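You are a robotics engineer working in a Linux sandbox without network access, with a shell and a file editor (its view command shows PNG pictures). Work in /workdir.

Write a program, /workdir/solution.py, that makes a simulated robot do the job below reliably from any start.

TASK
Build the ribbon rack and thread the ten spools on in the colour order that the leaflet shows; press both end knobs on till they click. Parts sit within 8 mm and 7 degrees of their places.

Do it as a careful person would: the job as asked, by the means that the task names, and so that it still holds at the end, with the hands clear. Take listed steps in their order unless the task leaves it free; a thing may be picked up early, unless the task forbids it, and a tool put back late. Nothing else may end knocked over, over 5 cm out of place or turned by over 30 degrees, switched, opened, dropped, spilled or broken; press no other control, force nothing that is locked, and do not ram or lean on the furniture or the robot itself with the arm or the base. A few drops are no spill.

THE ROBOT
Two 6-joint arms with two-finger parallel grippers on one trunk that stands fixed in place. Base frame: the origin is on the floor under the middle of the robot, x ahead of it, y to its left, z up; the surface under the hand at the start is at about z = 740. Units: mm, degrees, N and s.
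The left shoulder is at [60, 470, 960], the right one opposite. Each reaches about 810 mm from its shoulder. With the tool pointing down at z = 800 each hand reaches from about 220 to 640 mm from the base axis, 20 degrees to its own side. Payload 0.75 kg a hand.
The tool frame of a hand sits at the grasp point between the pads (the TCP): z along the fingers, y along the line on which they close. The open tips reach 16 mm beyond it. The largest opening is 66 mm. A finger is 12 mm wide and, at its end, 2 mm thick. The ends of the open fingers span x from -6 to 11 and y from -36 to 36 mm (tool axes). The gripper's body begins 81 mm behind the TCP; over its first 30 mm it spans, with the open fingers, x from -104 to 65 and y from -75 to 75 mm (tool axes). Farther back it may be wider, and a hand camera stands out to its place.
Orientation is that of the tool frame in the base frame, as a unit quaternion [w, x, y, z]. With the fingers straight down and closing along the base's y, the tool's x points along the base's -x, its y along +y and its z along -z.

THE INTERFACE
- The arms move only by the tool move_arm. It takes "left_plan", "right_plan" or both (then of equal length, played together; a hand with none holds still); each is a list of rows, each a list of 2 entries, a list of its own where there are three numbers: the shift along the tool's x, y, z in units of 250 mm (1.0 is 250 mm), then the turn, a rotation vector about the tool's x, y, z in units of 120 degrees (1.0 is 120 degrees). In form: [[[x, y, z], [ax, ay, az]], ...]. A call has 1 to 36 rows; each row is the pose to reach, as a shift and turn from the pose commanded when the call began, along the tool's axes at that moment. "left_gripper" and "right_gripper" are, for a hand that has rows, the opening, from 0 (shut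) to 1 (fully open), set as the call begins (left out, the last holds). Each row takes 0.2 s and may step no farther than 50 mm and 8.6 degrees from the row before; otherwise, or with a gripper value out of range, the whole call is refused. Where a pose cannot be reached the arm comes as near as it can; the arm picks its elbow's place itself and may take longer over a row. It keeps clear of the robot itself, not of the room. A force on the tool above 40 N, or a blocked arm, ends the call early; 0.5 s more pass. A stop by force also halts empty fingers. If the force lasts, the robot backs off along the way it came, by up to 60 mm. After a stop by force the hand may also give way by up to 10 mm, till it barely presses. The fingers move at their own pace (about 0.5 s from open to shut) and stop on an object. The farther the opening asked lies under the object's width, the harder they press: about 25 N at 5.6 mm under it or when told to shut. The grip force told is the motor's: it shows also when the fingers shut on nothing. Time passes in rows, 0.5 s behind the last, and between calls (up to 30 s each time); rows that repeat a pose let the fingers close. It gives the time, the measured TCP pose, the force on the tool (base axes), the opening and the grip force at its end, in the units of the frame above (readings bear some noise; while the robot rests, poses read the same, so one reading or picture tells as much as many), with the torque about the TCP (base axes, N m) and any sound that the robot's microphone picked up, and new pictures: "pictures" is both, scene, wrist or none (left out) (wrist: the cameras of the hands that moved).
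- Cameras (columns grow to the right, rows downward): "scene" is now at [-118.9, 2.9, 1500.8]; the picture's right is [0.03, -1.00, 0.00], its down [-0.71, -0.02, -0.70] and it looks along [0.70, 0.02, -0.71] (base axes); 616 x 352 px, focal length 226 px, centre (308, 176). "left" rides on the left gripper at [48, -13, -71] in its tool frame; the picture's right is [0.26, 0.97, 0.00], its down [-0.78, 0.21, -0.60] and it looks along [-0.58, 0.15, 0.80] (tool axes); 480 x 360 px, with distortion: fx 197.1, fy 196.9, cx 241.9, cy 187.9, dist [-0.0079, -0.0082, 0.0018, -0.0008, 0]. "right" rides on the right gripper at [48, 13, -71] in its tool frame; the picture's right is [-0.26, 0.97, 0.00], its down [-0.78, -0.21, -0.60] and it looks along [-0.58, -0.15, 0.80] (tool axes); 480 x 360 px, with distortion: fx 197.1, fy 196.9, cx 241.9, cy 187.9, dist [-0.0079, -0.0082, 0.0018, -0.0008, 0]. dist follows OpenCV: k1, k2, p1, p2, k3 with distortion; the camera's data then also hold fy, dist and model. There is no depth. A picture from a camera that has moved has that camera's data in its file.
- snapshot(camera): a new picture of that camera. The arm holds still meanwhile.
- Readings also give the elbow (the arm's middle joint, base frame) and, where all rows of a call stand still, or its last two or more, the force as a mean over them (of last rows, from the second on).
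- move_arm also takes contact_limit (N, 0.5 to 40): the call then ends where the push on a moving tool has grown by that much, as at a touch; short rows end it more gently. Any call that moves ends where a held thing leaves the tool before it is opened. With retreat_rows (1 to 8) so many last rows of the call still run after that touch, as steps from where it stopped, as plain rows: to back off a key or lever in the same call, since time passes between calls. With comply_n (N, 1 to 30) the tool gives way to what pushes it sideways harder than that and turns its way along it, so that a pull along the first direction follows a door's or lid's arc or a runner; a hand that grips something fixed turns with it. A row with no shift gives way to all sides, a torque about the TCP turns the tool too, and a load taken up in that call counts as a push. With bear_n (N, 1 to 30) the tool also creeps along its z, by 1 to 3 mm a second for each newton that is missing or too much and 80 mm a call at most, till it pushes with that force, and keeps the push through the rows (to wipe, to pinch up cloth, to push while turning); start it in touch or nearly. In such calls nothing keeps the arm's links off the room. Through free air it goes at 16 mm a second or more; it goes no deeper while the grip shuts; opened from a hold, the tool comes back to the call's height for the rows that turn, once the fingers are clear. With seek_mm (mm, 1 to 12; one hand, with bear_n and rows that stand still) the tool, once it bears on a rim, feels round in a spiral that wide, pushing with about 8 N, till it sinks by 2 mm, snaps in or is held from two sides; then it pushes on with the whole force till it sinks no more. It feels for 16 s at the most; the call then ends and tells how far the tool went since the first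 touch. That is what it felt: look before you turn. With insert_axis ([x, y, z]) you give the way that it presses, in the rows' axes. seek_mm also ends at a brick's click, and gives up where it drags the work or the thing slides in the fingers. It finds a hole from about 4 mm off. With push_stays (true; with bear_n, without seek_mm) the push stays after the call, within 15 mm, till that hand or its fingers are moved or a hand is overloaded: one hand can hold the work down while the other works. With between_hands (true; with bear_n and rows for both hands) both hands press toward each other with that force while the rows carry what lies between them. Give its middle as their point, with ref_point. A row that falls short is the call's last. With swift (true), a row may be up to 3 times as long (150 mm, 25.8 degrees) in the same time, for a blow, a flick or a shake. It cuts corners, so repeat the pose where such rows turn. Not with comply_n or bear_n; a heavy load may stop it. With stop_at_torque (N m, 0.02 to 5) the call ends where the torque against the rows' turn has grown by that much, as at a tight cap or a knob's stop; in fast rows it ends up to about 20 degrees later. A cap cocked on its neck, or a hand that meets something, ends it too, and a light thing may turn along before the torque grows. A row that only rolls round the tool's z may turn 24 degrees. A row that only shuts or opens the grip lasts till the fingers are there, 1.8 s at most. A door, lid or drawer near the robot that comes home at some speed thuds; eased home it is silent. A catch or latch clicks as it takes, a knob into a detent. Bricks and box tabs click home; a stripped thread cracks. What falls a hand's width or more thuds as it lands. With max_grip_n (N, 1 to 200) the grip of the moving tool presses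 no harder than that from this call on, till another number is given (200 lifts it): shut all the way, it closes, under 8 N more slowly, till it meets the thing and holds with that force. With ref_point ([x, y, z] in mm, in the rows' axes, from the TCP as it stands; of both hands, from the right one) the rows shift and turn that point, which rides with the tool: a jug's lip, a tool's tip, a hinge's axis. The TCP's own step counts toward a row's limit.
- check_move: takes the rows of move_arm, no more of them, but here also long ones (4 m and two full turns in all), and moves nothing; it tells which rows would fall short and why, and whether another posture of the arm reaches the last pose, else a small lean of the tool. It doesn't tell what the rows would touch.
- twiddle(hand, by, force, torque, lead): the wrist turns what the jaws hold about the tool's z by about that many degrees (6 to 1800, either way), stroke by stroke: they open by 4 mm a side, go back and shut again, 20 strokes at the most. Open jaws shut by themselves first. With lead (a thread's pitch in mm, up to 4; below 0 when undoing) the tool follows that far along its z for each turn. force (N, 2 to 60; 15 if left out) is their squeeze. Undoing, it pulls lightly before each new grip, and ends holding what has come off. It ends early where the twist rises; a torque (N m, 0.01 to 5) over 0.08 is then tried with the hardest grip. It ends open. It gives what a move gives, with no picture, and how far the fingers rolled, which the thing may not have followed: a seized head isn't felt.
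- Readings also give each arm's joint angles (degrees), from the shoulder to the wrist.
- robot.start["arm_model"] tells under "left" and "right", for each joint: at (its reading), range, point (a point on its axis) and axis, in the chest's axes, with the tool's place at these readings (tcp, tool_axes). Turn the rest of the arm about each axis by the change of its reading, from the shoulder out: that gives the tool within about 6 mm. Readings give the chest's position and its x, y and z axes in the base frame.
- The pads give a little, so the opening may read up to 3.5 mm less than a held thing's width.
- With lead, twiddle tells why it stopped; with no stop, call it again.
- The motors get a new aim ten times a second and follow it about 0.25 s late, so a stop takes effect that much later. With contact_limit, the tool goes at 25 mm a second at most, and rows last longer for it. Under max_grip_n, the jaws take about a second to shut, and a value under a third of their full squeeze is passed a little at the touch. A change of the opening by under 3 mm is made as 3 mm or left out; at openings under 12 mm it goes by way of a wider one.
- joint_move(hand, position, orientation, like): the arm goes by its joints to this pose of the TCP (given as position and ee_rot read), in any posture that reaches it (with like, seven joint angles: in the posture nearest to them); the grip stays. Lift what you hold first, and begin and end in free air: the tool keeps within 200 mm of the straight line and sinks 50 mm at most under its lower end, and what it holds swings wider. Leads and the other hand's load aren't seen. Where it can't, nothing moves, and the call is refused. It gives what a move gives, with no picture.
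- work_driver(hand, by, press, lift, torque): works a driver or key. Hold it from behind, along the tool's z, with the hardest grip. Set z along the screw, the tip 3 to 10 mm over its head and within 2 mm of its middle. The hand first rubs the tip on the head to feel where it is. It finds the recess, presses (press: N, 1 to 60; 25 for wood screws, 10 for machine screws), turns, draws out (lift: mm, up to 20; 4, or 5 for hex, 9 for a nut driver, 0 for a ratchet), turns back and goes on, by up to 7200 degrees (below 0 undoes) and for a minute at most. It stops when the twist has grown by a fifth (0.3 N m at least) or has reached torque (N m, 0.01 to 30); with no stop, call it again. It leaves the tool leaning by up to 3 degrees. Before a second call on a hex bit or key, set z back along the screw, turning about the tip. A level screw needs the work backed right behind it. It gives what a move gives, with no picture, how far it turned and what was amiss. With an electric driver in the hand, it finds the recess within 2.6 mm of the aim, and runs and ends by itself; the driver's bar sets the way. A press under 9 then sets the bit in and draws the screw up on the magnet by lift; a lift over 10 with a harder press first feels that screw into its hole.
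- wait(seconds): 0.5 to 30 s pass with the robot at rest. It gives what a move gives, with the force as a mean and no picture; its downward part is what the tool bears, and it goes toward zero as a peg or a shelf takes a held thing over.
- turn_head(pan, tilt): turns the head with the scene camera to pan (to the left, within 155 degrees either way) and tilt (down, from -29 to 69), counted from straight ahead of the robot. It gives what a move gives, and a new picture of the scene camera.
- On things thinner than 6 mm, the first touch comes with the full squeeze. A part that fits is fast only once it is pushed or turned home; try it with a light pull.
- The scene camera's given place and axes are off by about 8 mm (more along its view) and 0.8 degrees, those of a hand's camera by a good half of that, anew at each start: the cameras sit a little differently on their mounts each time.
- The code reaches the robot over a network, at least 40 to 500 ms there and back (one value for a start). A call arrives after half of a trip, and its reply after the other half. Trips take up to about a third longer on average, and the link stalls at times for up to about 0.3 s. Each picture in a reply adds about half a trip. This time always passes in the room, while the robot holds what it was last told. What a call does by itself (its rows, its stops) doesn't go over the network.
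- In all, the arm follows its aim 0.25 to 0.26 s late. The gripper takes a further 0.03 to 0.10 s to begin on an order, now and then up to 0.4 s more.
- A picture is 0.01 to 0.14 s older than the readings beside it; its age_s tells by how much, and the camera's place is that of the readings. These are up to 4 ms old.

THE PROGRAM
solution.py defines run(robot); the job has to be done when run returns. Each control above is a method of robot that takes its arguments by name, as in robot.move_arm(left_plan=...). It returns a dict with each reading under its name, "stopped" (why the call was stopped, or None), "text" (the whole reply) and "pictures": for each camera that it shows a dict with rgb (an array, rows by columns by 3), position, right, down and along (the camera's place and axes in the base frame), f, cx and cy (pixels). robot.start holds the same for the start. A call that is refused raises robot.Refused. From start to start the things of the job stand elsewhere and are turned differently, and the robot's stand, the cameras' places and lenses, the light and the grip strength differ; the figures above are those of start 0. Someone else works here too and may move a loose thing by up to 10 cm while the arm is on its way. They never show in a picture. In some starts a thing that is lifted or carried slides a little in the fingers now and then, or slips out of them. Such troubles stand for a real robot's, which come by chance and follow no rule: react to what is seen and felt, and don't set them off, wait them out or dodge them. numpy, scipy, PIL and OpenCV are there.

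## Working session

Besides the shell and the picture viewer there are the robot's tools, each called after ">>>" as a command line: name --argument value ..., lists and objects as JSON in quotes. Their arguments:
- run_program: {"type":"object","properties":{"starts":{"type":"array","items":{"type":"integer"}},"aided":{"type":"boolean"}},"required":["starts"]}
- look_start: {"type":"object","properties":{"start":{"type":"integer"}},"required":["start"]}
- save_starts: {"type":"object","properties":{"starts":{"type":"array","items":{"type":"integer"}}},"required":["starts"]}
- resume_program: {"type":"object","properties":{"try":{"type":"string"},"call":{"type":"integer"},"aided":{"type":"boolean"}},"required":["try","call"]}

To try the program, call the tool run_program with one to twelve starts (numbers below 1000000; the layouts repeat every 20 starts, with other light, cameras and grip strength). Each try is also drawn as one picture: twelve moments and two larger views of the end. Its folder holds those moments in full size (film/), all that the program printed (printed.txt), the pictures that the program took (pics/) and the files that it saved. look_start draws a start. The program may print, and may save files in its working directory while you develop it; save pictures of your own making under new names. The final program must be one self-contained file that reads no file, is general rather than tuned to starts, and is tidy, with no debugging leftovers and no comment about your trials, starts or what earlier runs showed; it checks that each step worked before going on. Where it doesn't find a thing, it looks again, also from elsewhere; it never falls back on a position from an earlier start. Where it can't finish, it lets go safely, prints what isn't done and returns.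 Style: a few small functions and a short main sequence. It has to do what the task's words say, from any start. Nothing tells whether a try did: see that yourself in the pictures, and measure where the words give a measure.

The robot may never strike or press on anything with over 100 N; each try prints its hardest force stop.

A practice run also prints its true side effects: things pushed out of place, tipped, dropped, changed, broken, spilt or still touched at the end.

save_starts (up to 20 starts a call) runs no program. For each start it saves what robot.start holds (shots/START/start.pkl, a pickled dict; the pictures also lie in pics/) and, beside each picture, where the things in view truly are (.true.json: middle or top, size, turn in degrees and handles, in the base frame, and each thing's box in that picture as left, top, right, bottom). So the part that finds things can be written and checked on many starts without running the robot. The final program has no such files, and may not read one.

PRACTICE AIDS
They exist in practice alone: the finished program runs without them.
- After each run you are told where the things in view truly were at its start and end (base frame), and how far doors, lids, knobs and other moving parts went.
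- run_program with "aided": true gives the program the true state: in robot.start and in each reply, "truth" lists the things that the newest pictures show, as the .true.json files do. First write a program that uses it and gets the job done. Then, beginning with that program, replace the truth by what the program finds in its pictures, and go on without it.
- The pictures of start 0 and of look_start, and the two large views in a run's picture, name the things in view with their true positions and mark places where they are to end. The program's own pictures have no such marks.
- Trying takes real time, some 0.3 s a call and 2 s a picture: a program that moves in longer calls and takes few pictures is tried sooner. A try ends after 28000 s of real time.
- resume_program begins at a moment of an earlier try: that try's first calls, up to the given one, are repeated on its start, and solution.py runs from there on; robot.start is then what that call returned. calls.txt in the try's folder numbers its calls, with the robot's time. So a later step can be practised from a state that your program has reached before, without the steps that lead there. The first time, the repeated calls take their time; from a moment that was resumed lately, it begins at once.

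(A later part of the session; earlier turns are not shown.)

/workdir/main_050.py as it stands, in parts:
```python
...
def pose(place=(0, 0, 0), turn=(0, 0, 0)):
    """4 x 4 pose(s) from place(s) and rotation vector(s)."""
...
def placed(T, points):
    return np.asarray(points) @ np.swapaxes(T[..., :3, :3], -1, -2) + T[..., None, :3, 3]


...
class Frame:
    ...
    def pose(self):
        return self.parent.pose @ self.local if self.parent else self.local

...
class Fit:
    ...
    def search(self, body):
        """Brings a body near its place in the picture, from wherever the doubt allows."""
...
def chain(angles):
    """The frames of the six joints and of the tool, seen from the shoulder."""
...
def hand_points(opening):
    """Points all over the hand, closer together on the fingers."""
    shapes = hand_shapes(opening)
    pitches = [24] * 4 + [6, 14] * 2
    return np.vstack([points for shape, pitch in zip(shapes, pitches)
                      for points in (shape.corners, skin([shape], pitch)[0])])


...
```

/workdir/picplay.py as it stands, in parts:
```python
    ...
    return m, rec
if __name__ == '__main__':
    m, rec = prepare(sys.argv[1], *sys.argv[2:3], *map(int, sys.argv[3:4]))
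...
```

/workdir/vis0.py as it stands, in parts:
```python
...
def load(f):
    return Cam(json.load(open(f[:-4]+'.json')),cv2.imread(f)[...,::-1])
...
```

```bash
cd /workdir; python - <<'E'
import pickle, re, numpy as np
import main_050 as m
np.set_printoptions(precision=0, suppress=True, linewidth=200)
C=pickle.load(open('runs/053_start5011/checks.pkl','rb'))
for side,path,text in C:
    if 'every row' in text: continue
    r=re.search(r'\(row (\d+): ([^;]*); short by ([\d.]+) mm and ([\d.]+)',text)
    if not r: print('??',text); continue
    k=int(r.group(1))-1
    O=m.pose((60,470 if side=='left' else -470,960))
    T=O@m.chain(path[k])[-1]
    print(side, 'row',k+1, path[k], 'goal',path[-1], 'tcp',T[:3,3], r.group(2)[:45], r.group(3), r.group(4))
print(sum('every row' in t for _,_,t in C))
E
python - <<'E'
import pickle
s=pickle.load(open('/workdir/shots/5011/start.pkl','rb'))
for k,v in s['arm_model']['left'].items(): print(k,v)
E
```

```text
left row 23 [-60.   5. 103.  38.  58. 106.] goal [-63.   6. 103.  39.  57. 111.] tcp [364. 149. 997.] joint 6 at its end (1 is at the shoulder) 5.0 60.0
left row 19 [-57.  21.  96.  87.  33.  67.] goal [-72.  31.  94. 109.  19.  85.] tcp [462.  44. 995.] the arm is stretched 29.0 238.0
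left row 20 [-79.  25. 125.  95.  60. -20.] goal [-95.  34. 129. 114.  55. -25.] tcp [305. 115. 866.] the arm would meet the robot's body 6.0 1.0
left row 17 [-55.  -4. 136.  73.  74.  86.] goal [-77.   0. 148. 103.  69. 122.] tcp [364. 359. 988.] joint 6 at its end (1 is at the shoulder) 4.0 76.0
left row 23 [-36.  15. 146. -71.  36.  52.] goal [-38.  16. 147. -74.  34.  55.] tcp [197. 233. 786.] the arm would meet the robot's body 8.0 1.0
left row 19 [-49.  15. 126.  71.  62.  88.] goal [-62.  23. 131.  90.  56. 111.] tcp [409. 324. 895.] joint 6 at its end (1 is at the shoulder) 6.0 86.0
left row 24 [-80.   2. 145. 107.  52.  17.] goal [-80.   2. 145. 107.  52.  17.] tcp [265. 163. 925.] joint 4 at its end (1 is at the shoulder) 6.0 58.0
left row 18 [-66.  36. 117.  55.  85.  73.] goal [-88.  54. 121.  74.  85.  98.] tcp [319. 292. 831.] the arm would meet the robot's body 17.0 10.0
left row 23 [-74.  44. 120. 131.  82. -31.] goal [-78.  46. 120. 136.  82. -33.] tcp [330.  61. 858.] the arm would meet the robot's body 32.0 7.0
left row 21 [-47.  31.  90.  24.  88. 131.] goal [-54.  37.  87.  28.  89. 150.] tcp [375. 249. 875.] joint 6 at its end (1 is at the shoulder) 4.0 62.0
left row 21 [ -6.  27. 139. -49.  67. 114.] goal [ -6.  33. 144. -56.  64. 131.] tcp [212. 316. 805.] the arm would meet the robot's body 6.0 1.0
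left row 20 [ 51.  33. 139. -56.  86. -37.] goal [ 62.  43. 146. -68.  86. -45.] tcp [281. 481. 853.] the arm would meet the robot's body 2.0 5.0
left row 24 [-86.  68.  31.  35.  96.  53.] goal [-86.  68.  31.  35.  96.  53.] tcp [207. -70. 815.] the arm would meet the robot's body 37.0 6.0
left row 23 [-70.  17. 102.  43.  60.  94.] goal [-73.  19. 102.  45.  59.  98.] tcp [317. 101. 923.] joint 6 at its end (1 is at the shoulder) 6.0 75.0
left row 18 [-63.  31. 118.  90.  84.  66.] goal [-84.  47. 122. 119.  84.  88.] tcp [405. 231. 909.] the arm can't take that pose from this postur 10.0 107.0
left row 22 [-55.  17. 145.  59.  93.  83.] goal [-60.  20. 148.  64.  93.  91.] tcp [279. 455. 920.] joint 6 at its end (1 is at the shoulder) 2.0 91.0
left row 19 [ -47.   16.  132. -126.   78. -125.] goal [ -60.   25.  139. -159.   76. -158.] tcp [ 229.   54. 1001.] joint 4 at its end (1 is at the shoulder) 2.0 49.0
left row 22 [ 24.  50. 131. -40.  92. -63.] goal [ 26.  57. 133. -43.  93. -69.] tcp [210. 396. 816.] the arm would meet the robot's body 8.0 7.0
left row 20 [-56.  36. 111.  66.  91.  89.] goal [-68.  46. 113.  79.  92. 107.] tcp [386. 308. 874.] joint 6 at its end (1 is at the shoulder) 6.0 110.0
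left row 23 [-56.  18. 128.  -1.  40.  79.] goal [-59.  19. 129.  -1.  38.  82.] tcp [220. 227. 779.] the arm would meet the robot's body 18.0 6.0
left row 21 [-71.  18. 116.  80.  50.  54.] goal [-81.  22. 118.  92.  45.  62.] tcp [344. 103. 912.] joint 6 at its end (1 is at the shoulder) 8.0 77.0
left row 22 [-49.  22. 130.  10.  58.   1.] goal [-53.  25. 133.  11.  55.   1.] tcp [221. 332. 778.] the arm would meet the robot's body 13.0 3.0
left row 18 [-66.  37. 110.  71.  92.  73.] goal [-88.  55. 112.  94.  95.  97.] tcp [365. 244. 880.] joint 6 at its end (1 is at the shoulder) 9.0 117.0
left row 21 [-38.  15. 129. -39.  59. 125.] goal [-43.  19. 133. -45.  55. 143.] tcp [201. 222. 830.] the arm would meet the robot's body 14.0 4.0
left row 21 [  13.   13.  138.  -66.   46. -120.] goal [  14.   18.  142.  -76.   40. -137.] tcp [371. 406. 824.] joint 6 at its end (1 is at the shoulder) 4.0 77.0
left row 18 [-53.  32. 121.  53.  81.  91.] goal [-70.  48. 126.  70.  79. 121.] tcp [338. 364. 834.] joint 6 at its end (1 is at the shoulder) 6.0 114.0
left row 16 [-46.  -6. 133. 109.  42.  52.] goal [-70.  -1. 147. 164.  20.  79.] tcp [ 436.  258. 1029.] joint 4 at its end (1 is at the shoulder) 6.0 42.0
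left row 22 [-24.  49. 118.  20. 101. 138.] goal [-26.  55. 119.  22. 102. 151.] tcp [220. 473. 814.] the arm would meet the robot's body 5.0 184.0
left row 23 [-72.  28. 115. 140.  60. -11.] goal [-76.  30. 115. 146.  59. -12.] tcp [330. -12. 959.] joint 4 at its end (1 is at the shoulder) 7.0 35.0
left row 23 [-43.  48. 107. -69. 110.  77.] goal [-45.  51. 107. -72. 111.  80.] tcp [162. 138. 876.] the arm would meet the robot's body 17.0 4.0
left row 16 [  47.   25.  131.  -39.   74. -104.] goal [  71.   46.  144.  -58.   69. -156.] tcp [274. 525. 821.] the arm would meet the robot's body 4.0 119.0
left row 23 [-51.  40. 138. 153. 104. -19.] goal [-54.  42. 140. 159. 105. -20.] tcp [391. 199. 907.] joint 4 at its end (1 is at the shoulder) 4.0 23.0
left row 21 [-74.  38.  90.  23.  89.  50.] goal [-85.  46.  88.  26.  90.  57.] tcp [233. 147. 828.] the arm would meet the robot's body 10.0 3.0
left row 20 [-23.  43. 121. -52.  84.  20.] goal [-27.  55. 125. -62.  83.  24.] tcp [199. 242. 796.] the arm would meet the robot's body 9.0 2.0
left row 24 [-74.  33.  99.  20.  15.  68.] goal [-74.  33.  99.  20.  15.  68.] tcp [229. -51. 811.] the arm would meet the robot's body 7.0 1.0
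left row 22 [   6.   52.  119.  -19.  101. -145.] goal [   7.   58.  120.  -21.  102. -159.] tcp [199. 421. 808.] the arm would meet the robot's body 6.0 5.0
left row 19 [ -49.    6.  137. -116.   47. -133.] goal [ -62.   12.  146. -147.   37. -167.] tcp [225.  80. 939.] joint 4 at its end (1 is at the shoulder) 2.0 48.0
left row 24 [-58.  47.  87. -56.  56.  37.] goal [-58.  47.  87. -56.  56.  37.] tcp [204. -21. 772.] the arm would meet the robot's body 15.0 1.0
left row 14 [-37.  -1. 130.  69.  56.  98.] goal [-64.   9. 149. 118.  35. 168.] tcp [420. 389. 955.] joint 6 at its end (1 is at the shoulder) 5.0 67.0
left row 15 [-45.  10. 127.  98.  85.  91.] goal [-71.  26. 140. 156.  84. 146.] tcp [ 447.  366. 1031.] the arm can't take that pose from this postur 7.0 85.0
left row 22 [-51.  18. 120. -54.  47. -74.] goal [-55.  21. 122. -59.  44. -81.] tcp [205. 104. 845.] the arm would meet the robot's body 5.0 1.0
left row 24 [-74.  36. 103. 128.  13. -95.] goal [-74.  36. 103. 128.  13. -95.] tcp [251. -65. 812.] the arm would meet the robot's body 29.0 4.0
right row 23 [  86.   33.  115. -128.   60.   45.] goal [  89.   35.  116. -133.   59.   47.] tcp [236.  31. 896.] the arm would meet the robot's body 12.0 2.0
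right row 20 [ 52.  -6. 134. 123.  31. 119.] goal [ 63.  -4. 139. 148.  20. 143.] tcp [ 258.  -73. 1022.] joint 4 at its end (1 is at the shoulder) 2.0 26.0
right row 23 [ 69.  33. 138. -83.  63. 143.] goal [ 72.  35. 139. -87.  62. 149.] tcp [ 315. -294.  790.] the arm would meet the robot's body 12.0 3.0
right row 19 [-25.  31. 138.  48.  72. 121.] goal [-31.  43. 146.  60.  69. 153.] tcp [ 256. -407.  808.] the arm would meet the robot's body 3.0 116.0
right row 23 [  -1.   23.  139.  -12.   55. -112.] goal [  -1.   24.  141.  -12.   53. -117.] tcp [ 207. -506.  769.] the arm would meet the robot's body 7.0 3.0
right row 17 [ 33.  31. 134. -68.  95. -93.] goal [  47.   51.  146.  -96.   98. -131.] tcp [ 336. -512.  892.] the arm can't take that pose from this postur 3.0 127.0
right row 23 [ 72.  20. 130. -47.  69.  -6.] goal [ 75.  22. 131. -50.  68.  -6.] tcp [ 263. -288.  835.] the arm would meet the robot's body 8.0 4.0
right row 20 [ 49.  28. 124. 132.  57. 111.] goal [ 59.  37. 128. 159.  52. 134.] tcp [280. -22. 888.] joint 4 at its end (1 is at the shoulder) 3.0 43.0
right row 24 [  68.   58.  105. -122.   83.   43.] goal [  68.   58.  105. -122.   83.   43.] tcp [398. -90. 786.] the arm would meet the robot's body 10.0 2.0
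right row 24 [ 50.  12. 130.   2.  83. -84.] goal [ 50.  12. 130.   2.  83. -84.] tcp [ 160. -339.  864.] the arm would meet the robot's body 10.0 5.0
right row 24 [ 77.  22. 122. -60.  67.  -7.] goal [ 77.  22. 122. -60.  67.  -7.] tcp [ 284. -199.  853.] the arm would meet the robot's body 6.0 2.0
right row 22 [ 42.  42. 114.  -4. 110.  51.] goal [ 46.  47. 115.  -4. 112.  55.] tcp [ 193. -367.  857.] the arm would meet the robot's body 12.0 7.0
right row 21 [ 73.  36.  98. -64.  48. -55.] goal [ 84.  43.  97. -73.  42. -63.] tcp [329. -38. 822.] the arm would meet the robot's body 19.0 5.0
right row 23 [  35.   -3.  123.  -41.   52. -123.] goal [  37.   -2.  124.  -43.   51. -129.] tcp [ 407. -353.  947.] joint 6 at its end (1 is at the shoulder) 2.0 50.0
right row 22 [ 37.  40. 136. 121.  98.  46.] goal [ 40.  45. 139. 132. 100.  50.] tcp [ 247. -119.  888.] the arm would meet the robot's body 10.0 4.0
right row 20 [  58.   44.  133. -104.   98.  -31.] goal [  70.   56.  139. -124.  101.  -38.] tcp [ 386. -306.  866.] joint 4 at its end (1 is at the shoulder) 8.0 74.0
right row 21 [ 16.  50. 117.  38.  95. -11.] goal [ 18.  59. 119.  44.  97. -13.] tcp [ 197. -304.  800.] the arm would meet the robot's body 10.0 3.0
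right row 22 [ 49.  36.  99. 136.  46. 107.] goal [ 54.  41.  98. 148.  42. 116.] tcp [379.  57. 928.] the arm is stretched 16.0 247.0
right row 19 [ 78.  39. 128. -83.  81. -18.] goal [  98.   53.  135. -105.   80.  -23.] tcp [ 312. -235.  830.] the arm would meet the robot's body 27.0 10.0
right row 17 [ 63.  19. 134. -36.  73.  25.] goal [ 89.  34. 145. -51.  69.  36.] tcp [ 242. -360.  835.] the arm would meet the robot's body 5.0 2.0
right row 15 [ 41.  21. 118. -72.  86. -98.] goal [  66.   43.  127. -115.   87. -156.] tcp [ 425. -401.  942.] joint 6 at its end (1 is at the shoulder) 6.0 94.0
right row 23 [ 61. -14. 144. -16.  87.  15.] goal [ 64. -14. 145. -17.  87.  16.] tcp [ 158. -405.  920.] the arm would meet the robot's body 8.0 3.0
right row 21 [ -10.   39.  125.   10.  105. -120.] goal [ -11.   47.  128.   12.  108. -137.] tcp [ 185. -456.  865.] the arm would meet the robot's body 3.0 3.0
right row 24 [ 84.  52.  78. -92.  79.   2.] goal [ 84.  52.  78. -92.  79.   2.] tcp [312.  43. 887.] the arm would meet the robot's body 9.0 2.0
right row 18 [ 37.  13. 134. -83.  89. -92.] goal [  50.   22.  143. -111.   90. -123.] tcp [ 397. -463.  974.] the arm can't take that pose from this postur 4.0 102.0
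right row 23 [  48.   14.  144. -130.   39.  -14.] goal [  50.   16.  146. -136.   38.  -14.] tcp [ 385. -257.  844.] joint 4 at its end (1 is at the shoulder) 6.0 43.0
right row 18 [  71.    5.  138. -100.   64.  -39.] goal [  94.   12.  148. -133.   57.  -52.] tcp [ 341. -203.  966.] joint 4 at its end (1 is at the shoulder) 9.0 70.0
right row 23 [ 52.  -8. 143. 130.  37. 114.] goal [ 55.  -7. 144. 136.  35. 119.] tcp [231. -98. 995.] joint 4 at its end (1 is at the shoulder) 2.0 27.0
right row 24 [ 60.  32. 123. 152.  75.  38.] goal [ 60.  32. 123. 152.  75.  38.] tcp [235.  22. 943.] the arm would meet the robot's body 9.0 3.0
right row 18 [  38.   -4.  135.  -60.   56. -110.] goal [  50.    1.  145.  -79.   47. -147.] tcp [ 381. -403.  930.] joint 6 at its end (1 is at the shoulder) 4.0 61.0
right row 23 [ 82.  44.  79. -47.  85. -56.] goal [ 85.  47.  78. -49.  85. -58.] tcp [270. -55. 848.] the arm would meet the robot's body 22.0 5.0
right row 23 [ 52.  36. 100.  60.  62.  95.] goal [ 55.  38. 100.  62.  61.  99.] tcp [205. -35. 822.] the arm would meet the robot's body 17.0 4.0
right row 16 [ 26.  21. 132. -84.  96. -97.] goal [  39.   39.  146. -125.  102. -146.] tcp [ 389. -529.  963.] the arm can't take that pose from this postur 5.0 110.0
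right row 22 [  3.  46. 120.  14.  91.  72.] goal [  3.  52. 121.  15.  92.  78.] tcp [ 197. -416.  791.] the arm would meet the robot's body 8.0 3.0
right row 23 [  78.   35.  117. -146.   83.   26.] goal [  82.   38.  118. -152.   83.   27.] tcp [272.  14. 954.] the arm would meet the robot's body 15.0 3.0
right row 23 [ 72.  32. 108. -53.  97. -52.] goal [ 75.  34. 109. -55.  97. -54.] tcp [ 300. -240.  892.] the arm would meet the robot's body 8.0 3.0
right row 24 [  56.   48.   72.   33.   55. -147.] goal [  56.   48.   72.   33.   55. -147.] tcp [299.  41. 795.] joint 6 at its end (1 is at the shoulder) 5.0 46.0
141
at [38.82, 0.59, 0.0, 96.11, -0.04, 84.43, 38.66]
range [[-175.0, 175.0], [-104.0, 70.0], [0.0, 0.0], [2.0, 178.0], [-175.0, 175.0], [-105.0, 126.0], [-175.0, 175.0]]
point [[60.0, 470.0, -48.0], [60.0, 470.0, 0.0], [60.0, 470.0, 0.0], [108.8, 430.7, 299.4], [263.6, 306.2, 276.0], [340.9, 244.0, 264.4], [339.4, 245.3, 159.6]]
axis [[0.0, 0.0, -1.0], [0.6268, 0.7792, 0.0], [0.0, 0.0, 0.0], [0.6268, 0.7792, 0.0], [-0.7738, 0.6226, 0.1167], [0.6269, 0.7791, 0.0006], [0.0149, -0.0128, 0.9998]]
slides [False, False, False, False, False, False, False]
tcp [338.0, 246.5, 64.7]
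tool_axes [[-0.9999, 0.0019, 0.0141], [0.0021, 0.9999, 0.0128], [-0.0141, 0.0128, -0.9998]]
```

```bash
cd /workdir; cat > t81.py <<'E'
import pickle, re, numpy as np
import main_050 as m
np.set_printoptions(precision=0, suppress=True, linewidth=200)
C=pickle.load(open('runs/053_start5011/checks.pkl','rb'))
free,hit=[],[]
for side,path,text in C:
    O=m.pose((60,470 if side=='left' else -470,960))
    if 'every row' in text: k=len(path); body=False
    else:
        r=re.search(r'\(row (\d+): ([^;]*); short by ([\d.]+) mm and ([\d.]+)',text)
        k=int(r.group(1))-1; body='body' in r.group(2)
    for j in range(k): free.append((side,path[j]))
    if body: hit.append((side,path[k],float(r.group(3))))
def pts(side,q):
    O=m.pose((60,470 if side=='left' else -470,960))
    F=[O@T for T in m.chain(q)]
    hp=m.placed(F[-1],m.hand_points(66))
    return F[2][:3,3],F[4][:3,3],F[-1][:3,3],hp
if __name__=='__main__':
  for side,q,d in hit:
    e,w,t,hp=pts(side,q)
    k=hp[:,0].argmin(); 
    print(side,q,'short',d,'elbow',e,'wrist',w,'tcp',t,'minx',hp[k], 'minz',hp[hp[:,2].argmin()])
  import matplotlib; matplotlib.use('Agg'); import matplotlib.pyplot as P
  fig,ax=P.subplots(2,2,figsize=(16,12))
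  A=np.vstack([np.vstack([pts(s,q)[3][::3],np.linspace(pts(s,q)[0],pts(s,q)[1],10)]) for s,q in free[::2]])
  A=A[A[:,0]<300]
  ax[0,0].plot(A[:,1],A[:,0],',')
  ax[0,1].plot(A[:,0],A[:,2],',')
  B=A[abs(A[:,1])<200]; ax[1,0].plot(B[:,0],B[:,2],',')
  B=A[A[:,2]<900]; ax[1,1].plot(B[:,1],B[:,0],',')
  for s,q,d in hit:
    e,w,t,hp=pts(s,q); p=hp[hp[:,0].argmin()]
    ax[0,0].plot(p[1],p[0],'r.');ax[0,1].plot(p[0],p[2],'r.')
    if abs(p[1])<200: ax[1,0].plot(p[0],p[2],'r.')
    if p[2]<900: ax[1,1].plot(p[1],p[0],'r.')
  P.savefig('view/body.png')
E
python t81.py
```

```text
left [-79.  25. 125.  95.  60. -20.] short 6.0 elbow [  95.  291. 1205.] wrist [124. 144. 945.] tcp [305. 115. 866.] minx [ 81. 138. 912.] minz [179.  55. 821.]
left [-36.  15. 146. -71.  36.  52.] short 8.0 elbow [ 170.  390. 1234.] wrist [250. 332. 951.] tcp [197. 233. 786.] minx [148. 275. 868.] minz [207. 250. 753.]
left [-66.  36. 117.  55.  85.  73.] short 17.0 elbow [ 153.  264. 1166.] wrist [208. 141. 898.] tcp [319. 292. 831.] minx [143. 225. 827.] minz [193. 244. 775.]
left [-74.  44. 120. 131.  82. -31.] short 32.0 elbow [ 127.  228. 1135.] wrist [150. 147. 847.] tcp [330.  61. 858.] minx [107. 114. 839.] minz [174.  65. 752.]
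left [ -6.  27. 139. -49.  67. 114.] short 6.0 elbow [ 247.  452. 1201.] wrist [321. 445. 911.] tcp [212. 316. 805.] minx [174. 313. 816.] minz [226. 308. 769.]
left [ 51.  33. 139. -56.  86. -37.] short 2.0 elbow [ 194.  638. 1178.] wrist [218. 669. 880.] tcp [281. 481. 853.] minx [157. 607. 787.] minz [210. 565. 756.]
left [-86.  68.  31.  35.  96.  53.] short 37.0 elbow [  79.  171. 1020.] wrist [  97. -125.  973.] tcp [207. -70. 815.] minx [  43. -129.  966.] minz [193. -40. 796.]
left [ 24.  50. 131. -40.  92. -63.] short 8.0 elbow [ 307.  578. 1105.] wrist [299. 575. 805.] tcp [210. 396. 816.] minx [147. 524. 781.] minz [257. 491. 727.]
left [-56.  18. 128.  -1.  40.  79.] short 18.0 elbow [ 143.  346. 1227.] wrist [235. 208. 977.] tcp [220. 227. 779.] minx [130. 152. 867.] minz [242. 202. 759.]
left [-49.  22. 130.  10.  58.   1.] short 13.0 elbow [ 170.  344. 1216.] wrist [262. 240. 950.] tcp [221. 332. 778.] minx [163. 271. 853.] minz [189. 319. 760.]
left [-38.  15. 129. -39.  59. 125.] short 14.0 elbow [ 167.  387. 1234.] wrist [305. 279. 991.] tcp [201. 222. 830.] minx [168. 241. 824.] minz [220. 196. 807.]
left [-24.  49. 118.  20. 101. 138.] short 5.0 elbow [ 303.  362. 1112.] wrist [365. 335. 820.] tcp [220. 473. 814.] minx [191. 464. 790.] minz [256. 389. 747.]
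left [-43.  48. 107. -69. 110.  77.] short 17.0 elbow [ 254.  292. 1115.] wrist [346. 206. 843.] tcp [162. 138. 876.] minx [141. 131. 843.] minz [248. 179. 781.]
left [  47.   25.  131.  -39.   74. -104.] short 4.0 elbow [ 184.  604. 1205.] wrist [265. 692. 930.] tcp [274. 525. 821.] minx [152. 633. 915.] minz [273. 530. 783.]
left [-74.  38.  90.  23.  89.  50.] short 10.0 elbow [ 123.  247. 1159.] wrist [188.  20. 974.] tcp [233. 147. 828.] minx [115.   7. 870.] minz [262. 136. 805.]
left [-23.  43. 121. -52.  84.  20.] short 9.0 elbow [ 288.  374. 1139.] wrist [363. 343. 850.] tcp [199. 242. 796.] minx [172. 264. 779.] minz [320. 264. 716.]
left [-74.  33.  99.  20.  15.  68.] short 7.0 elbow [ 120.  264. 1178.] wrist [181.  50. 977.] tcp [229. -51. 811.] minx [ 81.  -2. 917.] minz [220. -33. 778.]
left [   6.   52.  119.  -19.  101. -145.] short 6.0 elbow [ 331.  501. 1098.] wrist [379. 506. 802.] tcp [199. 421. 808.] minx [171. 441. 790.] minz [294. 448. 735.]
left [-58.  47.  87. -56.  56.  37.] short 15.0 elbow [ 197.  250. 1123.] wrist [312.  66. 916.] tcp [204. -21. 772.] minx [169. -35. 785.] minz [213. -10. 736.]
left [-51.  18. 120. -54.  47. -74.] short 5.0 elbow [ 155.  355. 1227.] wrist [ 281.  200. 1003.] tcp [205. 104. 845.] minx [164. 163. 932.] minz [231.  82. 826.]
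left [-74.  36. 103. 128.  13. -95.] short 29.0 elbow [ 122.  256. 1169.] wrist [177.  67. 942.] tcp [251. -65. 812.] minx [128.  56. 965.] minz [229. -70. 780.]
right [  86.   33.  115. -128.   60.   45.] short 12.0 elbow [  76. -258. 1180.] wrist [  88. -100.  925.] tcp [236.  31. 896.] minx [ 41. -81. 943.] minz [162. -24. 826.]
right [ 69.  33. 138. -83.  63. 143.] short 12.0 elbow [ 135. -270. 1179.] wrist [ 152. -225.  883.] tcp [ 315. -294.  790.] minx [ 110. -251.  883.] minz [ 221. -257.  761.]
right [-25.  31. 138.  48.  72. 121.] short 3.0 elbow [ 245. -556. 1187.] wrist [ 300. -582.  894.] tcp [ 256. -407.  808.] minx [ 162. -503.  866.] minz [ 263. -447.  769.]
right [  -1.   23.  139.  -12.   55. -112.] short 7.0 elbow [ 230. -473. 1214.] wrist [ 323. -474.  929.] tcp [ 207. -506.  769.] minx [ 173. -522.  777.] minz [ 225. -498.  735.]
right [ 72.  20. 130. -47.  69.  -6.] short 8.0 elbow [ 109. -318. 1221.] wrist [ 154. -176.  960.] tcp [ 263. -288.  835.] minx [ 111. -150.  940.] minz [ 182. -171.  801.]
right [  68.   58.  105. -122.   83.   43.] short 10.0 elbow [ 169. -205. 1067.] wrist [ 201. -125.  779.] tcp [398. -90. 786.] minx [168. -83. 783.] minz [ 294. -119.  700.]
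right [ 50.  12. 130.   2.  83. -84.] short 10.0 elbow [ 138. -377. 1241.] wrist [ 256. -235. 1005.] tcp [ 160. -339.  864.] minx [ 111. -221.  936.] minz [ 169. -329.  828.]
right [ 77.  22. 122. -60.  67.  -7.] short 6.0 elbow [  97. -305. 1215.] wrist [ 136. -135.  971.] tcp [ 284. -199.  853.] minx [  89. -121.  947.] minz [ 175. -108.  816.]
right [ 42.  42. 114.  -4. 110.  51.] short 12.0 elbow [ 241. -307. 1144.] wrist [ 332. -225.  871.] tcp [ 193. -367.  857.] minx [ 163. -359.  832.] minz [ 314. -355.  775.]
right [ 73.  36.  98. -64.  48. -55.] short 19.0 elbow [ 125. -257. 1169.] wrist [188. -49. 962.] tcp [329. -38. 822.] minx [142. -76. 949.] minz [185. -51. 800.]
right [ 37.  40. 136. 121.  98.  46.] short 10.0 elbow [ 252. -327. 1151.] wrist [ 269. -315.  852.] tcp [ 247. -119.  888.] minx [ 162. -203.  803.] minz [ 200. -253.  763.]
right [ 16.  50. 117.  38.  95. -11.] short 10.0 elbow [ 317. -397. 1109.] wrist [ 382. -379.  817.] tcp [ 197. -304.  800.] minx [ 170. -330.  794.] minz [ 294. -324.  692.]
right [ 78.  39. 128. -83.  81. -18.] short 27.0 elbow [ 110. -242. 1157.] wrist [ 124. -176.  865.] tcp [ 312. -235.  830.] minx [  85. -199.  835.] minz [ 213. -192.  731.]
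right [ 63.  19. 134. -36.  73.  25.] short 5.0 elbow [ 130. -332. 1224.] wrist [ 192. -209.  957.] tcp [ 242. -360.  835.] minx [ 142. -277.  873.] minz [ 219. -363.  804.]
right [ 61. -14. 144. -16.  87.  15.] short 8.0 elbow [  52. -484. 1265.] wrist [ 163. -280. 1076.] tcp [ 158. -405.  920.] minx [  87. -332.  968.] minz [ 131. -397.  894.]
right [ -10.   39.  125.   10.  105. -120.] short 3.0 elbow [ 291. -510. 1157.] wrist [ 373. -524.  869.] tcp [ 185. -456.  865.] minx [ 161. -474.  890.] minz [ 271. -463.  792.]
right [ 84.  52.  78. -92.  79.   2.] short 9.0 elbow [  89. -198. 1097.] wrist [114.  31. 904.] tcp [312.  43. 887.] minx [ 84.  40. 859.] minz [212. 114. 806.]
right [ 60.  32. 123. 152.  75.  38.] short 9.0 elbow [ 162. -289. 1184.] wrist [ 227. -175.  914.] tcp [235.  22. 943.] minx [147. -84. 928.] minz [ 198. -107.  810.]
right [ 82.  44.  79. -47.  85. -56.] short 22.0 elbow [  97. -222. 1135.] wrist [134.  26. 970.] tcp [270. -55. 848.] minx [ 81.  19. 957.] minz [155.  28. 810.]
right [ 52.  36. 100.  60.  62.  95.] short 17.0 elbow [ 197. -293. 1168.] wrist [ 324. -129.  952.] tcp [205. -35. 822.] minx [167. -41. 828.] minz [223. -20. 792.]
right [  3.  46. 120.  14.  91.  72.] short 8.0 elbow [ 317. -456. 1125.] wrist [ 389. -452.  833.] tcp [ 197. -416.  791.] minx [ 172. -427.  818.] minz [ 291. -440.  727.]
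right [  78.   35.  117. -146.   83.   26.] short 15.0 elbow [ 104. -252. 1170.] wrist [ 132. -118.  903.] tcp [272.  14. 954.] minx [ 83. -99. 887.] minz [146. -23. 818.]
right [ 72.  32. 108. -53.  97. -52.] short 8.0 elbow [ 124. -270. 1182.] wrist [183. -89. 951.] tcp [ 300. -240.  892.] minx [131. -89. 934.] minz [ 212. -158.  808.]Traceback (most recent call last):
  File "/workdir/t81.py", line 24, in <module>
    import matplotlib; matplotlib.use('Agg'); import matplotlib.pyplot as P
    ^^^^^^^^^^^^^^^^^
ModuleNotFoundError: No module named 'matplotlib'
```

```bash
cd /workdir; cat > t82.py <<'E'
from t81 import *
HP=m.hand_points(66)
def P(side,q):
    O=m.pose((60,470 if side=='left' else -470,960))
    return m.placed(O@m.chain(q)[-1],HP)
F=np.array([P(s,q) for s,q in free]); H=np.array([P(s,q) for s,q,d in hit]); D=np.array([d for s,q,d in hit])
res=[]
for x0 in range(150,215,5):
  for z0 in range(820,980,10):
    f=lambda A: np.maximum(A[...,0]-x0,A[...,2]-z0).min(1)
    df,dh=f(F),f(H)
    res.append(((df<0).sum()/3+(dh>0).sum(),x0,z0,(df<0).sum(),(dh>0).sum()))
res.sort()
for r in res[:12]: print(r)
x0,z0=res[0][1:3]
f=lambda A: np.maximum(A[...,0]-x0,A[...,2]-z0).min(1)
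for (s,q,d),v,A in zip(hit,f(H),H):
    if v>0: print('missed',s,q,d,v,A[A[:,0].argmin()])
for (s,q),v,A in zip(free,f(F),F):
    if v<-5: print('false',s,q,v,A[np.maximum(A[...,0]-x0,A[...,2]-z0).argmin()])
E
python t82.py
```

```text
(np.float64(8.333333333333332), 175, 840, np.int64(13), np.int64(4))
(np.float64(10.333333333333332), 180, 840, np.int64(19), np.int64(4))
(np.float64(11.333333333333332), 185, 830, np.int64(19), np.int64(5))
(np.float64(12.0), 175, 850, np.int64(27), np.int64(3))
(np.float64(12.0), 180, 830, np.int64(12), np.int64(8))
(np.float64(13.333333333333334), 175, 830, np.int64(7), np.int64(11))
(np.float64(14.333333333333334), 170, 840, np.int64(10), np.int64(11))
(np.float64(15.0), 185, 840, np.int64(33), np.int64(4))
(np.float64(15.333333333333334), 180, 850, np.int64(37), np.int64(3))
(np.float64(15.666666666666666), 190, 830, np.int64(32), np.int64(5))
(np.float64(15.666666666666668), 170, 850, np.int64(20), np.int64(9))
(np.float64(16.666666666666664), 175, 860, np.int64(41), np.int64(3))
missed left [-24.  49. 118.  20. 101. 138.] 5.0 15.914433380138519 [191. 464. 790.]
missed left [  47.   25.  131.  -39.   74. -104.] 4.0 5.49481691859944 [152. 633. 915.]
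missed right [-25.  31. 138.  48.  72. 121.] 3.0 25.563142205411282 [ 162. -503.  866.]
missed right [ 61. -14. 144. -16.  87.  15.] 8.0 53.5257706611344 [  87. -332.  968.]
false left [-62.  34. 116.  52.  85.  69.] -5.115267911026308 [161. 213. 835.]
false left [-68.  39. 118. 119.  83. -28.] -6.4243762346437165 [169. 140. 831.]
false left [-71.  41. 119. 125.  82. -30.] -25.91324533596537 [148. 145. 814.]
false left [-83.  64.  35.  33.  96.  51.] -6.15393027093603 [ 115. -141.  834.]
false left [ 23.  47. 130. -38.  92. -61.] -11.245055103289815 [164. 533. 778.]
false right [ 74.  36. 127. -79.  82. -17.] -10.888242339816713 [ 164. -203.  759.]
false right [  4.  53. 136.  76.  96.  37.] -15.541330826875424 [ 159. -367.  751.]
false right [ 78.  41.  80. -45.  85. -53.] -11.621328535595353 [160. -11. 828.]
```

```bash
cd /workdir; ls runs | tail -30; head -60 runs/050_start4000/log.txt | cut -c1-260; cat devtools.py
```

```text
047_start2005
047_start2006
047_start2009
047_start2014
048_start3001
048_start3005
048_start3006
048_start3018
049_start3006
050_start4000
050_start4001
050_start4002
050_start4003
050_start4005
050_start4007
050_start4012
050_start4015
050_start4017
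050_start4019
051_start5004
051_start5006
051_start5008
051_start5009
051_start5010
051_start5011
051_start5013
051_start5014
051_start5016
051_start5018
053_start5011
## checkpoint step000 call 0
##### survey time 0.0
   [2] l n23 miss [-0.8  1.2 -1.6] q [  0. -15. 105.  -0.  85.   0.] F [ 7.5 -0.5  3.5] open 65.9
   [4] r n23 miss [-0.4 -0.3 -0.6] q [ -0. -15. 105.   0.  85.   0.] F [6.9 1.1 4.2] open 65.9
[5] head camera 7.3s kit:1244/0.81/0.55
   [6] r n30 miss [-0.3  0.8 -1.8] q [ 85.  32.  81. -35.  87.  33.] F [ -0.6 -10.7   0.3] open 65.9
[6] right camera 14.9s kit:882/0.70/0.64
   [7] r n11 miss [-1.4 -0.2 -0.5] q [ 62.  33.  64. -25.  93. -19.] F [ -7.1 -11.4  -3.1] open 65.9
[7] right camera 1.4s kit:863/0.83/0.68
   [8] r n16 miss [-0.7 -0.3  0.5] q [  45.   32.   60.    1.   87. -112.] F [-0.2  1.1 -3.8] open 65.9
[8] right camera 2.4s kit:669/0.75/0.71
   [9] r n27 miss [ 0.2  0.7 -0.1] q [  0. -15. 105.  -0.  85.  -0.] F [ 6.7 -0.1  2.9] open 65.9
   [10] l n24 miss [-1.4 -0.6 -1.3] q [-35.  30.  63. -20.  85. -94.] F [-7.3  6.5 -1.1] open 65.9
[10] left camera 5.7s kit:531/0.76/0.70
   [11] l n10 miss [ 0.7 -0.1  1.1] q [-55.  23.  84.  13.  92. -76.] F [ 6.3 -9.2 -2.1] open 65.9
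[11] left camera 0.2s kit:432/0.58/0.73
   [12] l n23 miss [ 0.8 -0.2 -1. ] q [ 14.  21.  97. -53.  76. -62.] F [ 9.9  1.8 -3.2] open 65.9
[12] left camera 0.5s kit:597/0.81/0.59
   [13] l n18 miss [-0.7  0.9 -1.4] q [ -3. -12. 128. -25.  57.  13.] F [5.9 0.  0.6] open 65.9
[13] left camera 0.9s kit:458/0.80/0.67
== find upright
  [13-13] locate (array([ 5.15, 93.5 ,  0.49,  0.32, -0.08,  0.02]), np.float64(0.97))
   [14] l n16 miss [-1.1  0.8 -0.8] q [-14.  30.  86. -25.  72.  -4.] F [-9.9  3.1  0.3] open 65.9
[14] left camera 0.4s kit:260/0.82/0.77 upright:167/0.98/0.83
  [13-14] find [ 5.35 93.43 -0.73  0.19 -0.22  0.03]
== find tie bar
  [14-14] locate (array([-74.8 , 182.1 ,  15.36,  -0.14,  -0.44, 124.97]), np.float64(1.04))
   [15] l n17 miss [-0.1 -0.8  1.5] q [-37.  10. 122.  25.  52. -11.] F [ 6.3 -3.2 -2.9] open 65.9
[15] left camera 1.2s kit:365/0.95/0.83 tie:125/0.94/0.87
   [16] l n22 miss [ 0.8 -0.6  0.9] q [ -9.  30.  90. -11.  82.  99.] F [-5.7  0.   1.8] open 65.9
[16] left camera 2.6s kit:575/0.82/0.79 tie:151/0.79/0.74 pink:51/0.57/0.25! red:38/0.74/0.20! green:33/0.88/0.16!
   [17] l n12 miss [-0.5 -1.4 -0.6] q [ -2.   9. 125. -30.  47. 101.] F [ 7.2 -1.2 -3.1] open 65.9
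[17] left camera 2.1s kit:420/0.82/0.81 tie:150/0.83/0.78 pink:22/0.36/0.25! yellow:44/0.45/0.22! green:28/0.93/0.18!
  [17-17] locate (array([-75.13, 182.31,  15.9 ,  -0.26,  -0.58, 125.  ]), np.float64(1.08))
   [18] l n13 miss [-0.3  0.2 -0.5] q [-25.  17. 109.   8.  61.  53.] F [-6.4  3.  -0.1] open 65.9
[18] left camera 1.2s kit:350/0.84/0.81 tie:142/1.00/0.90
  [14-18] find [-75.37 181.68  15.89   0.82   0.69 124.96]
## checkpoint step018 call 18
##### fit_upright time 106.8
== pick upright
  choose 0.1s left tool z [ 0.  0. -1.] x [-1.    0.01 -0.  ] at [-0.  0. 74.]
   [19] l n16 miss [ 0.1 -0.  -0. ] q [-27.  29.  81.  -2.  72. -23.] F [-9.5  4.9 -0.9] open 65.9
[19] left camera 0.5s kit:186/0.73/0.74 upright:82/1.00/0.73
  [19-19] confirm ('upright', True, array([ 4.93, 93.03, -0.18,  0.17, -0.02,  0.05]))
   [20] l n4 miss [-1.8 -0.3 -0.1] q [-27.  32.  85.  -2.  65. -23.] F [-1.1  1.7  2.3] open 58.1
[20] left camera 0.5s kit:157/0.82/0.71 upright:74/0.92/0.77
   [21] l n2 miss [-0.9 -0.7 -0.1] q [-27.  34.  85.  -2.  62. -23.] F [ 1.5 -1.   2.7] open 58.1
   [22] l n1 miss [-0.4  0.5 -0.5] q [-27.  35.  85.  -1.  62. -23.] F [1.4 0.3 2.1] open 58.1
  [19-23] shut_on ('left', 'upright', 41.9, array([-0.  ,  0.01, -1.  ]))
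   [24] l n5 miss [-0.7  1.1 -6. ] q [-27.  32.  83.  -1.  69. -24.] F [ 0.5 -1.2 -9.4] open 41.9
[24] left camera 0.3s kit:2/1.00/-1.00? upright:58/0.83/0.66
    held [-0.2 -0.8 73.1] [-0.34 57.3   0.52] base [-0.1 -0.2  0. ] upr [-0.8 -0.6]
   [25] l n7 miss [-3.6 -0.7 -5.4] q [-36.  40.  67.  -2.  76. -33.] F [-9.2  6.8 -2.4] open 41.9
[25] left camera 0.2s kit:113/0.86/0.83 upright:59/0.76/0.92
    held [-0.1 -0.8 73.2] [-0.4  57.3   0.52] base [-0.1 -0.2  0. ] upr [-0.8 -0.6]
== witness
   [26] r n23 miss [-0.4 -0.  -1.7] q [46. 35. 69. 40. 47.  1.] F [-5.  -5.2  0.5] open 65.9
[26] right camera 0.9s kit:146/0.92/0.86 upright:193/0.89/0.78
    held [-0.7  0.8 73.1] [-0.4  57.3  -0.52] base [-0.  -0.2  0. ] upr [ 0.8 -0.6]
   [27] r n23 miss [-0.6 -1.6  0.7] q [ -0. -15. 105.  -0.  85.  -0.] F [8.1 0.2 2.6] open 65.9
"""Development helpers: recording, overlays, replay, checkpoints."""
import sys, os, pickle, time, glob, traceback, copy
import numpy as np, cv2
np.set_printoptions(suppress=True, precision=2, linewidth=200)
import re
STD = re.compile(r'^(time|left_|right_|chest|head pan|left joints allow|right joints allow)')
def notes(r): return ' | '.join(l for l in r.get('text', '').split('\n') if not STD.match(l) and not l.startswith('stops so far'))
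def pack(r):
    r = dict(r); r['pictures'] = {k: dict(p, rgb=cv2.imencode('.png', p['rgb'])[1]) for k, p in r.get('pictures', {}).items()}
    return r
def unpack(r):
    r = dict(r); r['pictures'] = {k: dict(p, rgb=cv2.imdecode(p['rgb'], 1)) for k, p in r.get('pictures', {}).items()}
    return r
class Recorder:
    def __init__(s, robot, first=0):
        s.robot, s.start, s.Refused, s.calls = robot, robot.start, robot.Refused, first
        s.file = open('replies.pkl', 'wb'); pickle.dump(('start', {}, pack(robot.start)), s.file); s.reply = robot.start
    def __getattr__(s, name):
        f = getattr(s.robot, name)
        def call(**kw):
            try: r = f(**kw)
            except s.Refused as e:
                print('REFUSED', name, e); raise
            s.calls += 1; s.reply = r
            pickle.dump((name, kw, pack(r)), s.file); s.file.flush()
            if name != 'snapshot' and (notes(r) or r.get('stopped')): log(f'  [{s.calls}] {name}', {k: v for k, v in kw.items() if 'plan' not in k}, r.get('stopped'), '::', notes(r)[:400])
            return r
        return call
def records(folder):
    f = open(folder + '/replies.pkl', 'rb'); out = []
    while True:
        try: out.append(pickle.load(f))
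        except Exception: return out
def overlay(m, fit, name, s=2):
    p = fit.picture
    im = cv2.resize(p.rgb.astype(np.uint8)[..., ::-1], None, fx=s, fy=s, interpolation=cv2.INTER_CUBIC)
    try:
        e = m.Edges(p, fit.belief.bodies(), list(fit.agreement)); e.match(np.full(len(e.owner), 2.))
        good = (e.weights > 0) & (np.linalg.norm(e.found - e.pixels, axis=1) < e.tolerance)
        for u, g in zip(e.pixels, good):
            cv2.circle(im, tuple(np.round(((u + .5) * s - .5) * 16).astype(int)), 14, (0, 255, 0) if g else (0, 0, 255), -1, cv2.LINE_AA, 4)
    except Exception as ex: print('overlay', ex)
    if 'head' not in p.camera.name: im = cv2.rotate(im, cv2.ROTATE_180)
    cv2.imwrite(name, im, [cv2.IMWRITE_JPEG_QUALITY, 88])
def brief(fit):
    return ' '.join(f'{b.name.split()[0]}:{n}/{a:.2f}/{fit.colour.get(b, -1):.2f}{"" if b in fit.present else "!" if b in fit.absent else "?"}' for b, (n, a) in fit.agreement.items() if b in fit.absent or b.name == 'kit' or b in FOCUS or 'hand' in getattr(b.parent, 'name', ''))
FOCUS = []

def instrument(m, rec):
    """Logs looks, failures and lags of a run."""
    os.makedirs('ov', exist_ok=True); os.makedirs('ck', exist_ok=True); lags = []
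    observe = m.Bench.observe
    def obs(self, shot, camera):
        t = time.time(); fit = observe(self, shot, camera)
        log(f'[{rec.calls}] {camera.name} {time.time()-t:.1f}s', brief(fit)); overlay(m, fit, f'ov/{rec.calls:03d}.jpg')
        for arm in self.arms:
            if arm.held: log('    held', arm.held.local[:3, 3].round(1), arm.held.local[:3, 1].round(3) * 57.3, 'base', m.gap(self.base.local, np.eye(4))[[0,1,5]].round(1), 'upr', m.gap(self.upright.local, np.eye(4))[[1,3]].round(1))
        return fit
    m.Bench.observe = obs
    follow = m.Arm.follow
    def fol(self, path, *a, **kw):
        before = self.angles; ok = follow(self, path, *a, **kw)
        lags.append((self.side, before, self.aim, self.command, self.angles, self.direction.copy(), self.moved.copy(), ok, len(path)))
        log(f'   [{rec.calls}] {self.side[0]} n{len(path)} miss', (self.pose_at(self.angles)[:3, 3] - self.pose_at(self.aim)[:3, 3]).round(1), 'q', self.angles.round(), 'F', self.force, 'open', self.opening)
        return ok
    m.Arm.follow = fol
    pick = m.pick
    def pk(bench, part, *a, **k):
        FOCUS[:] = [part]; log('== pick', part.name); return pick(bench, part, *a, **k)
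    m.pick = pk
    advance = m.advance
    def adv(arm, seat, end, *a, **k):
        r = advance(arm, seat, end, *a, **k)
        T = np.linalg.inv(seat.pose()) @ seat.part.pose @ np.linalg.inv(seat.stance())
        log(f'  advance to {end - seat.depth:.0f}: at {seat.error()[0] - seat.depth:.1f}', np.delete((T @ (*seat.lead, 1))[:3] - seat.lead, abs(seat.way).argmax()).round(1), 'tilt', m.gap(T, np.eye(4))[3:].round(1), 'F', arm.force, '' if r else 'BLOCKED')
        return r
    m.advance = adv
    def wrap(owner, name, before=None, after=None):
        f = getattr(owner, name)
        def g(*a, **k):
            n, t = rec.calls, time.time()
            if before: before(*a, **k)
            try: r = f(*a, **k)
            except Exception as e:
                if not isinstance(e, m.Failure) and not getattr(e, 'told', 0): traceback.print_exc(file=sys.stdout)
                if not getattr(e, 'told', 0): e.told = 1; log(f'!! [{rec.calls}] FAILURE in {name}: {e} @', [x.name for x in traceback.extract_tb(e.__traceback__) if x.name not in ('g', 'fol', 'adv', 'ch', 'pk')])
                raise
            if after: log(f'  [{n}-{rec.calls}] {name}', after(r, *a, **k))
            return r
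        setattr(owner, name, g)
    def focus(part, text): FOCUS[:] = [part]; log(text, part.name)
    wrap(m, 'feed', after=lambda r, arm, start, stroke, *a: f'{np.linalg.norm(stroke):.0f}: left {r:.1f}')
    wrap(m, 'borne', after=lambda r, arm, slack: r)
    wrap(m, 'squeeze', after=lambda r, bench, way: bench.left.clicked)
    wrap(m, 'shut_on', after=lambda r, bench, arm, part, *a: (arm.side, part.name, arm.opening, arm.tool.pose[:3, 2]))
    wrap(m, 'hand_over', lambda bench, giver, goals: log('== hand over', giver.held.name), lambda r, *a: r.side)
    wrap(m, 'put_down', lambda bench, arm: log('== put down', arm.held.name))
    wrap(m, 'push_home', lambda bench, rod: focus(rod, '== push home'), lambda r, bench, rod: round(rod.sticking_out(), 1))
    wrap(m.Bench, 'find', lambda bench, part: focus(part, '== find'), lambda r, bench, part: m.gap(part.pose, bench.kit.pose))
    wrap(m.Bench, 'locate', after=lambda r, bench, part, *a: (m.gap(r[0], bench.kit.pose), round(r[1], 2)))
    wrap(m.Bench, 'confirm', lambda bench, part: FOCUS.__setitem__(slice(None), [part]), lambda r, bench, part: (part.name, r, m.gap(part.local, np.eye(4))))
    wrap(m, 'recover', lambda bench, afresh: log('== recover', afresh)); wrap(m, 'witness', lambda bench, arm: log('== witness')); wrap(m, 'feel', lambda arm, seat: log('== feel'), lambda r, *a: r)
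    wrap(m, 'threaded_depth', after=lambda r, bench, arm, seat, rods: (round(r, 1), [round(rod.sticking_out(), 1) for rod in rods], [round(bench.belief.cov[bench.belief.span(rod), bench.belief.span(rod)][1, 1] ** .5, 1) for rod in rods]))
    wrap(m, 'lead_in', after=lambda r, bench, arm, seat: (arm.side, r, np.round(seat.error(), 1)))
    wrap(m, 'look_over', lambda bench: log('== look over')); wrap(m, 'attempt')
    together = m.together
    def tog(commands):
        r = together(commands); log(f'  [{rec.calls}] together', *[f'F {a.force} at {(a.tool.pose - a.pose_at(a.aim))[:3, 3].round(1)}' for a in commands]); return r
    m.together = tog
    for name in [n for n in dir(m) if n.startswith('fit_') or n in ('survey', 'finish')]:
        def before(bench, *a, name=name):
            checkpoint(bench, f'step{rec.calls:03d}'); log('#####', name, *[getattr(x, 'name', x) for x in a], 'time', rec.reply['time'])
        wrap(m, name, before)
    choose = m.choose
    def ch(bench, part, *a, **k):
        t = time.time(); r = choose(bench, part, *a, **k); log(f'  choose {time.time() - t:.1f}s', r[0].side, 'tool z', (part.pose @ r[1])[:3, 2], 'x', (part.pose @ r[1])[:3, 0], 'at', r[1][:3, 3]); return r
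    m.choose = ch
def log(*a):
    with open('log.txt', 'a') as f: print(*a, file=f)
def checkpoint(bench, name, **extra):
    rec = bench.robot; pics = bench.pictures
    for o in [bench] + bench.arms: o.robot = None
    bench.pictures = []
    pickle.dump((rec.calls, bench, extra), open(f'{name}.pkl' if '/' in name else f'ck_{name}.pkl', 'wb'))
    bench.pictures = pics
    for o in [bench] + bench.arms: o.robot = rec
    if '/' not in name: log('## checkpoint', name, 'call', rec.calls)
def restore(path, rec=None):
    calls, bench, extra = pickle.load(open('/workdir/runs/' + path, 'rb'))
    if rec: rec.calls = calls
    for o in [bench] + bench.arms: o.robot = rec
    bench.arms[1].other, bench.arms[0].other = bench.arms
    return bench
def refresh(m, bench):
    """Gives the parts of an old checkpoint their present models."""
    import types
    start = pickle.load(open('/workdir/shots/0/start.pkl', 'rb')); new = m.Bench(types.SimpleNamespace(start=start))
    for old, part in zip([bench.kit] + bench.parts, [new.kit] + new.parts):
        for key in ('corners', 'skin', 'model', 'symmetries', 'rests', 'grips', 'widths', 'costs', 'placers'): setattr(old, key, getattr(part, key))
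        if old.shapes: old.shapes = part.shapes or part.model
    bench.room.shapes = m.room_shapes(); bench.rails = m.Frame('rails', bench.kit, shapes=bench.kit.shapes[1:])
    for arm in bench.arms: arm.__dict__.setdefault('adrift', False)
    for arm in bench.arms: arm.tool.shapes = m.hand_shapes(round(arm.opening))
    return bench
def resume(m, robot, path):
    """Runs the main loop from a checkpoint."""
    rec = Recorder(robot); bench = refresh(m, restore(path, rec)); instrument(m, rec)
    m.Bench.__init__ = lambda self, robot: setattr(self, '__dict__', vars(bench))
    for arm in bench.arms: arm.shot = None
    return rec, bench
def looks(m, run):
    """Yields (call, bench after the look, picture) of a run."""
    folder = glob.glob('/workdir/runs/' + run + '*')[0]; R = records(folder); cks = sorted(glob.glob(folder + '/ck/*.pkl'))
    calls = [int(os.path.basename(c)[:-4]) for c in cks]
    with_pictures = [k for k, r in enumerate(R) if k and r[2]['pictures']]
    first = calls[0] - with_pictures[0]
    for call, ck in zip(calls, cks):
        bench = restore(ck.split('/runs/')[1]); r = unpack(R[call - first][2])
        for arm in bench.arms:
            if arm.side in r['pictures']: yield call, bench, m.Picture(r['pictures'][arm.side], arm.camera)
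```

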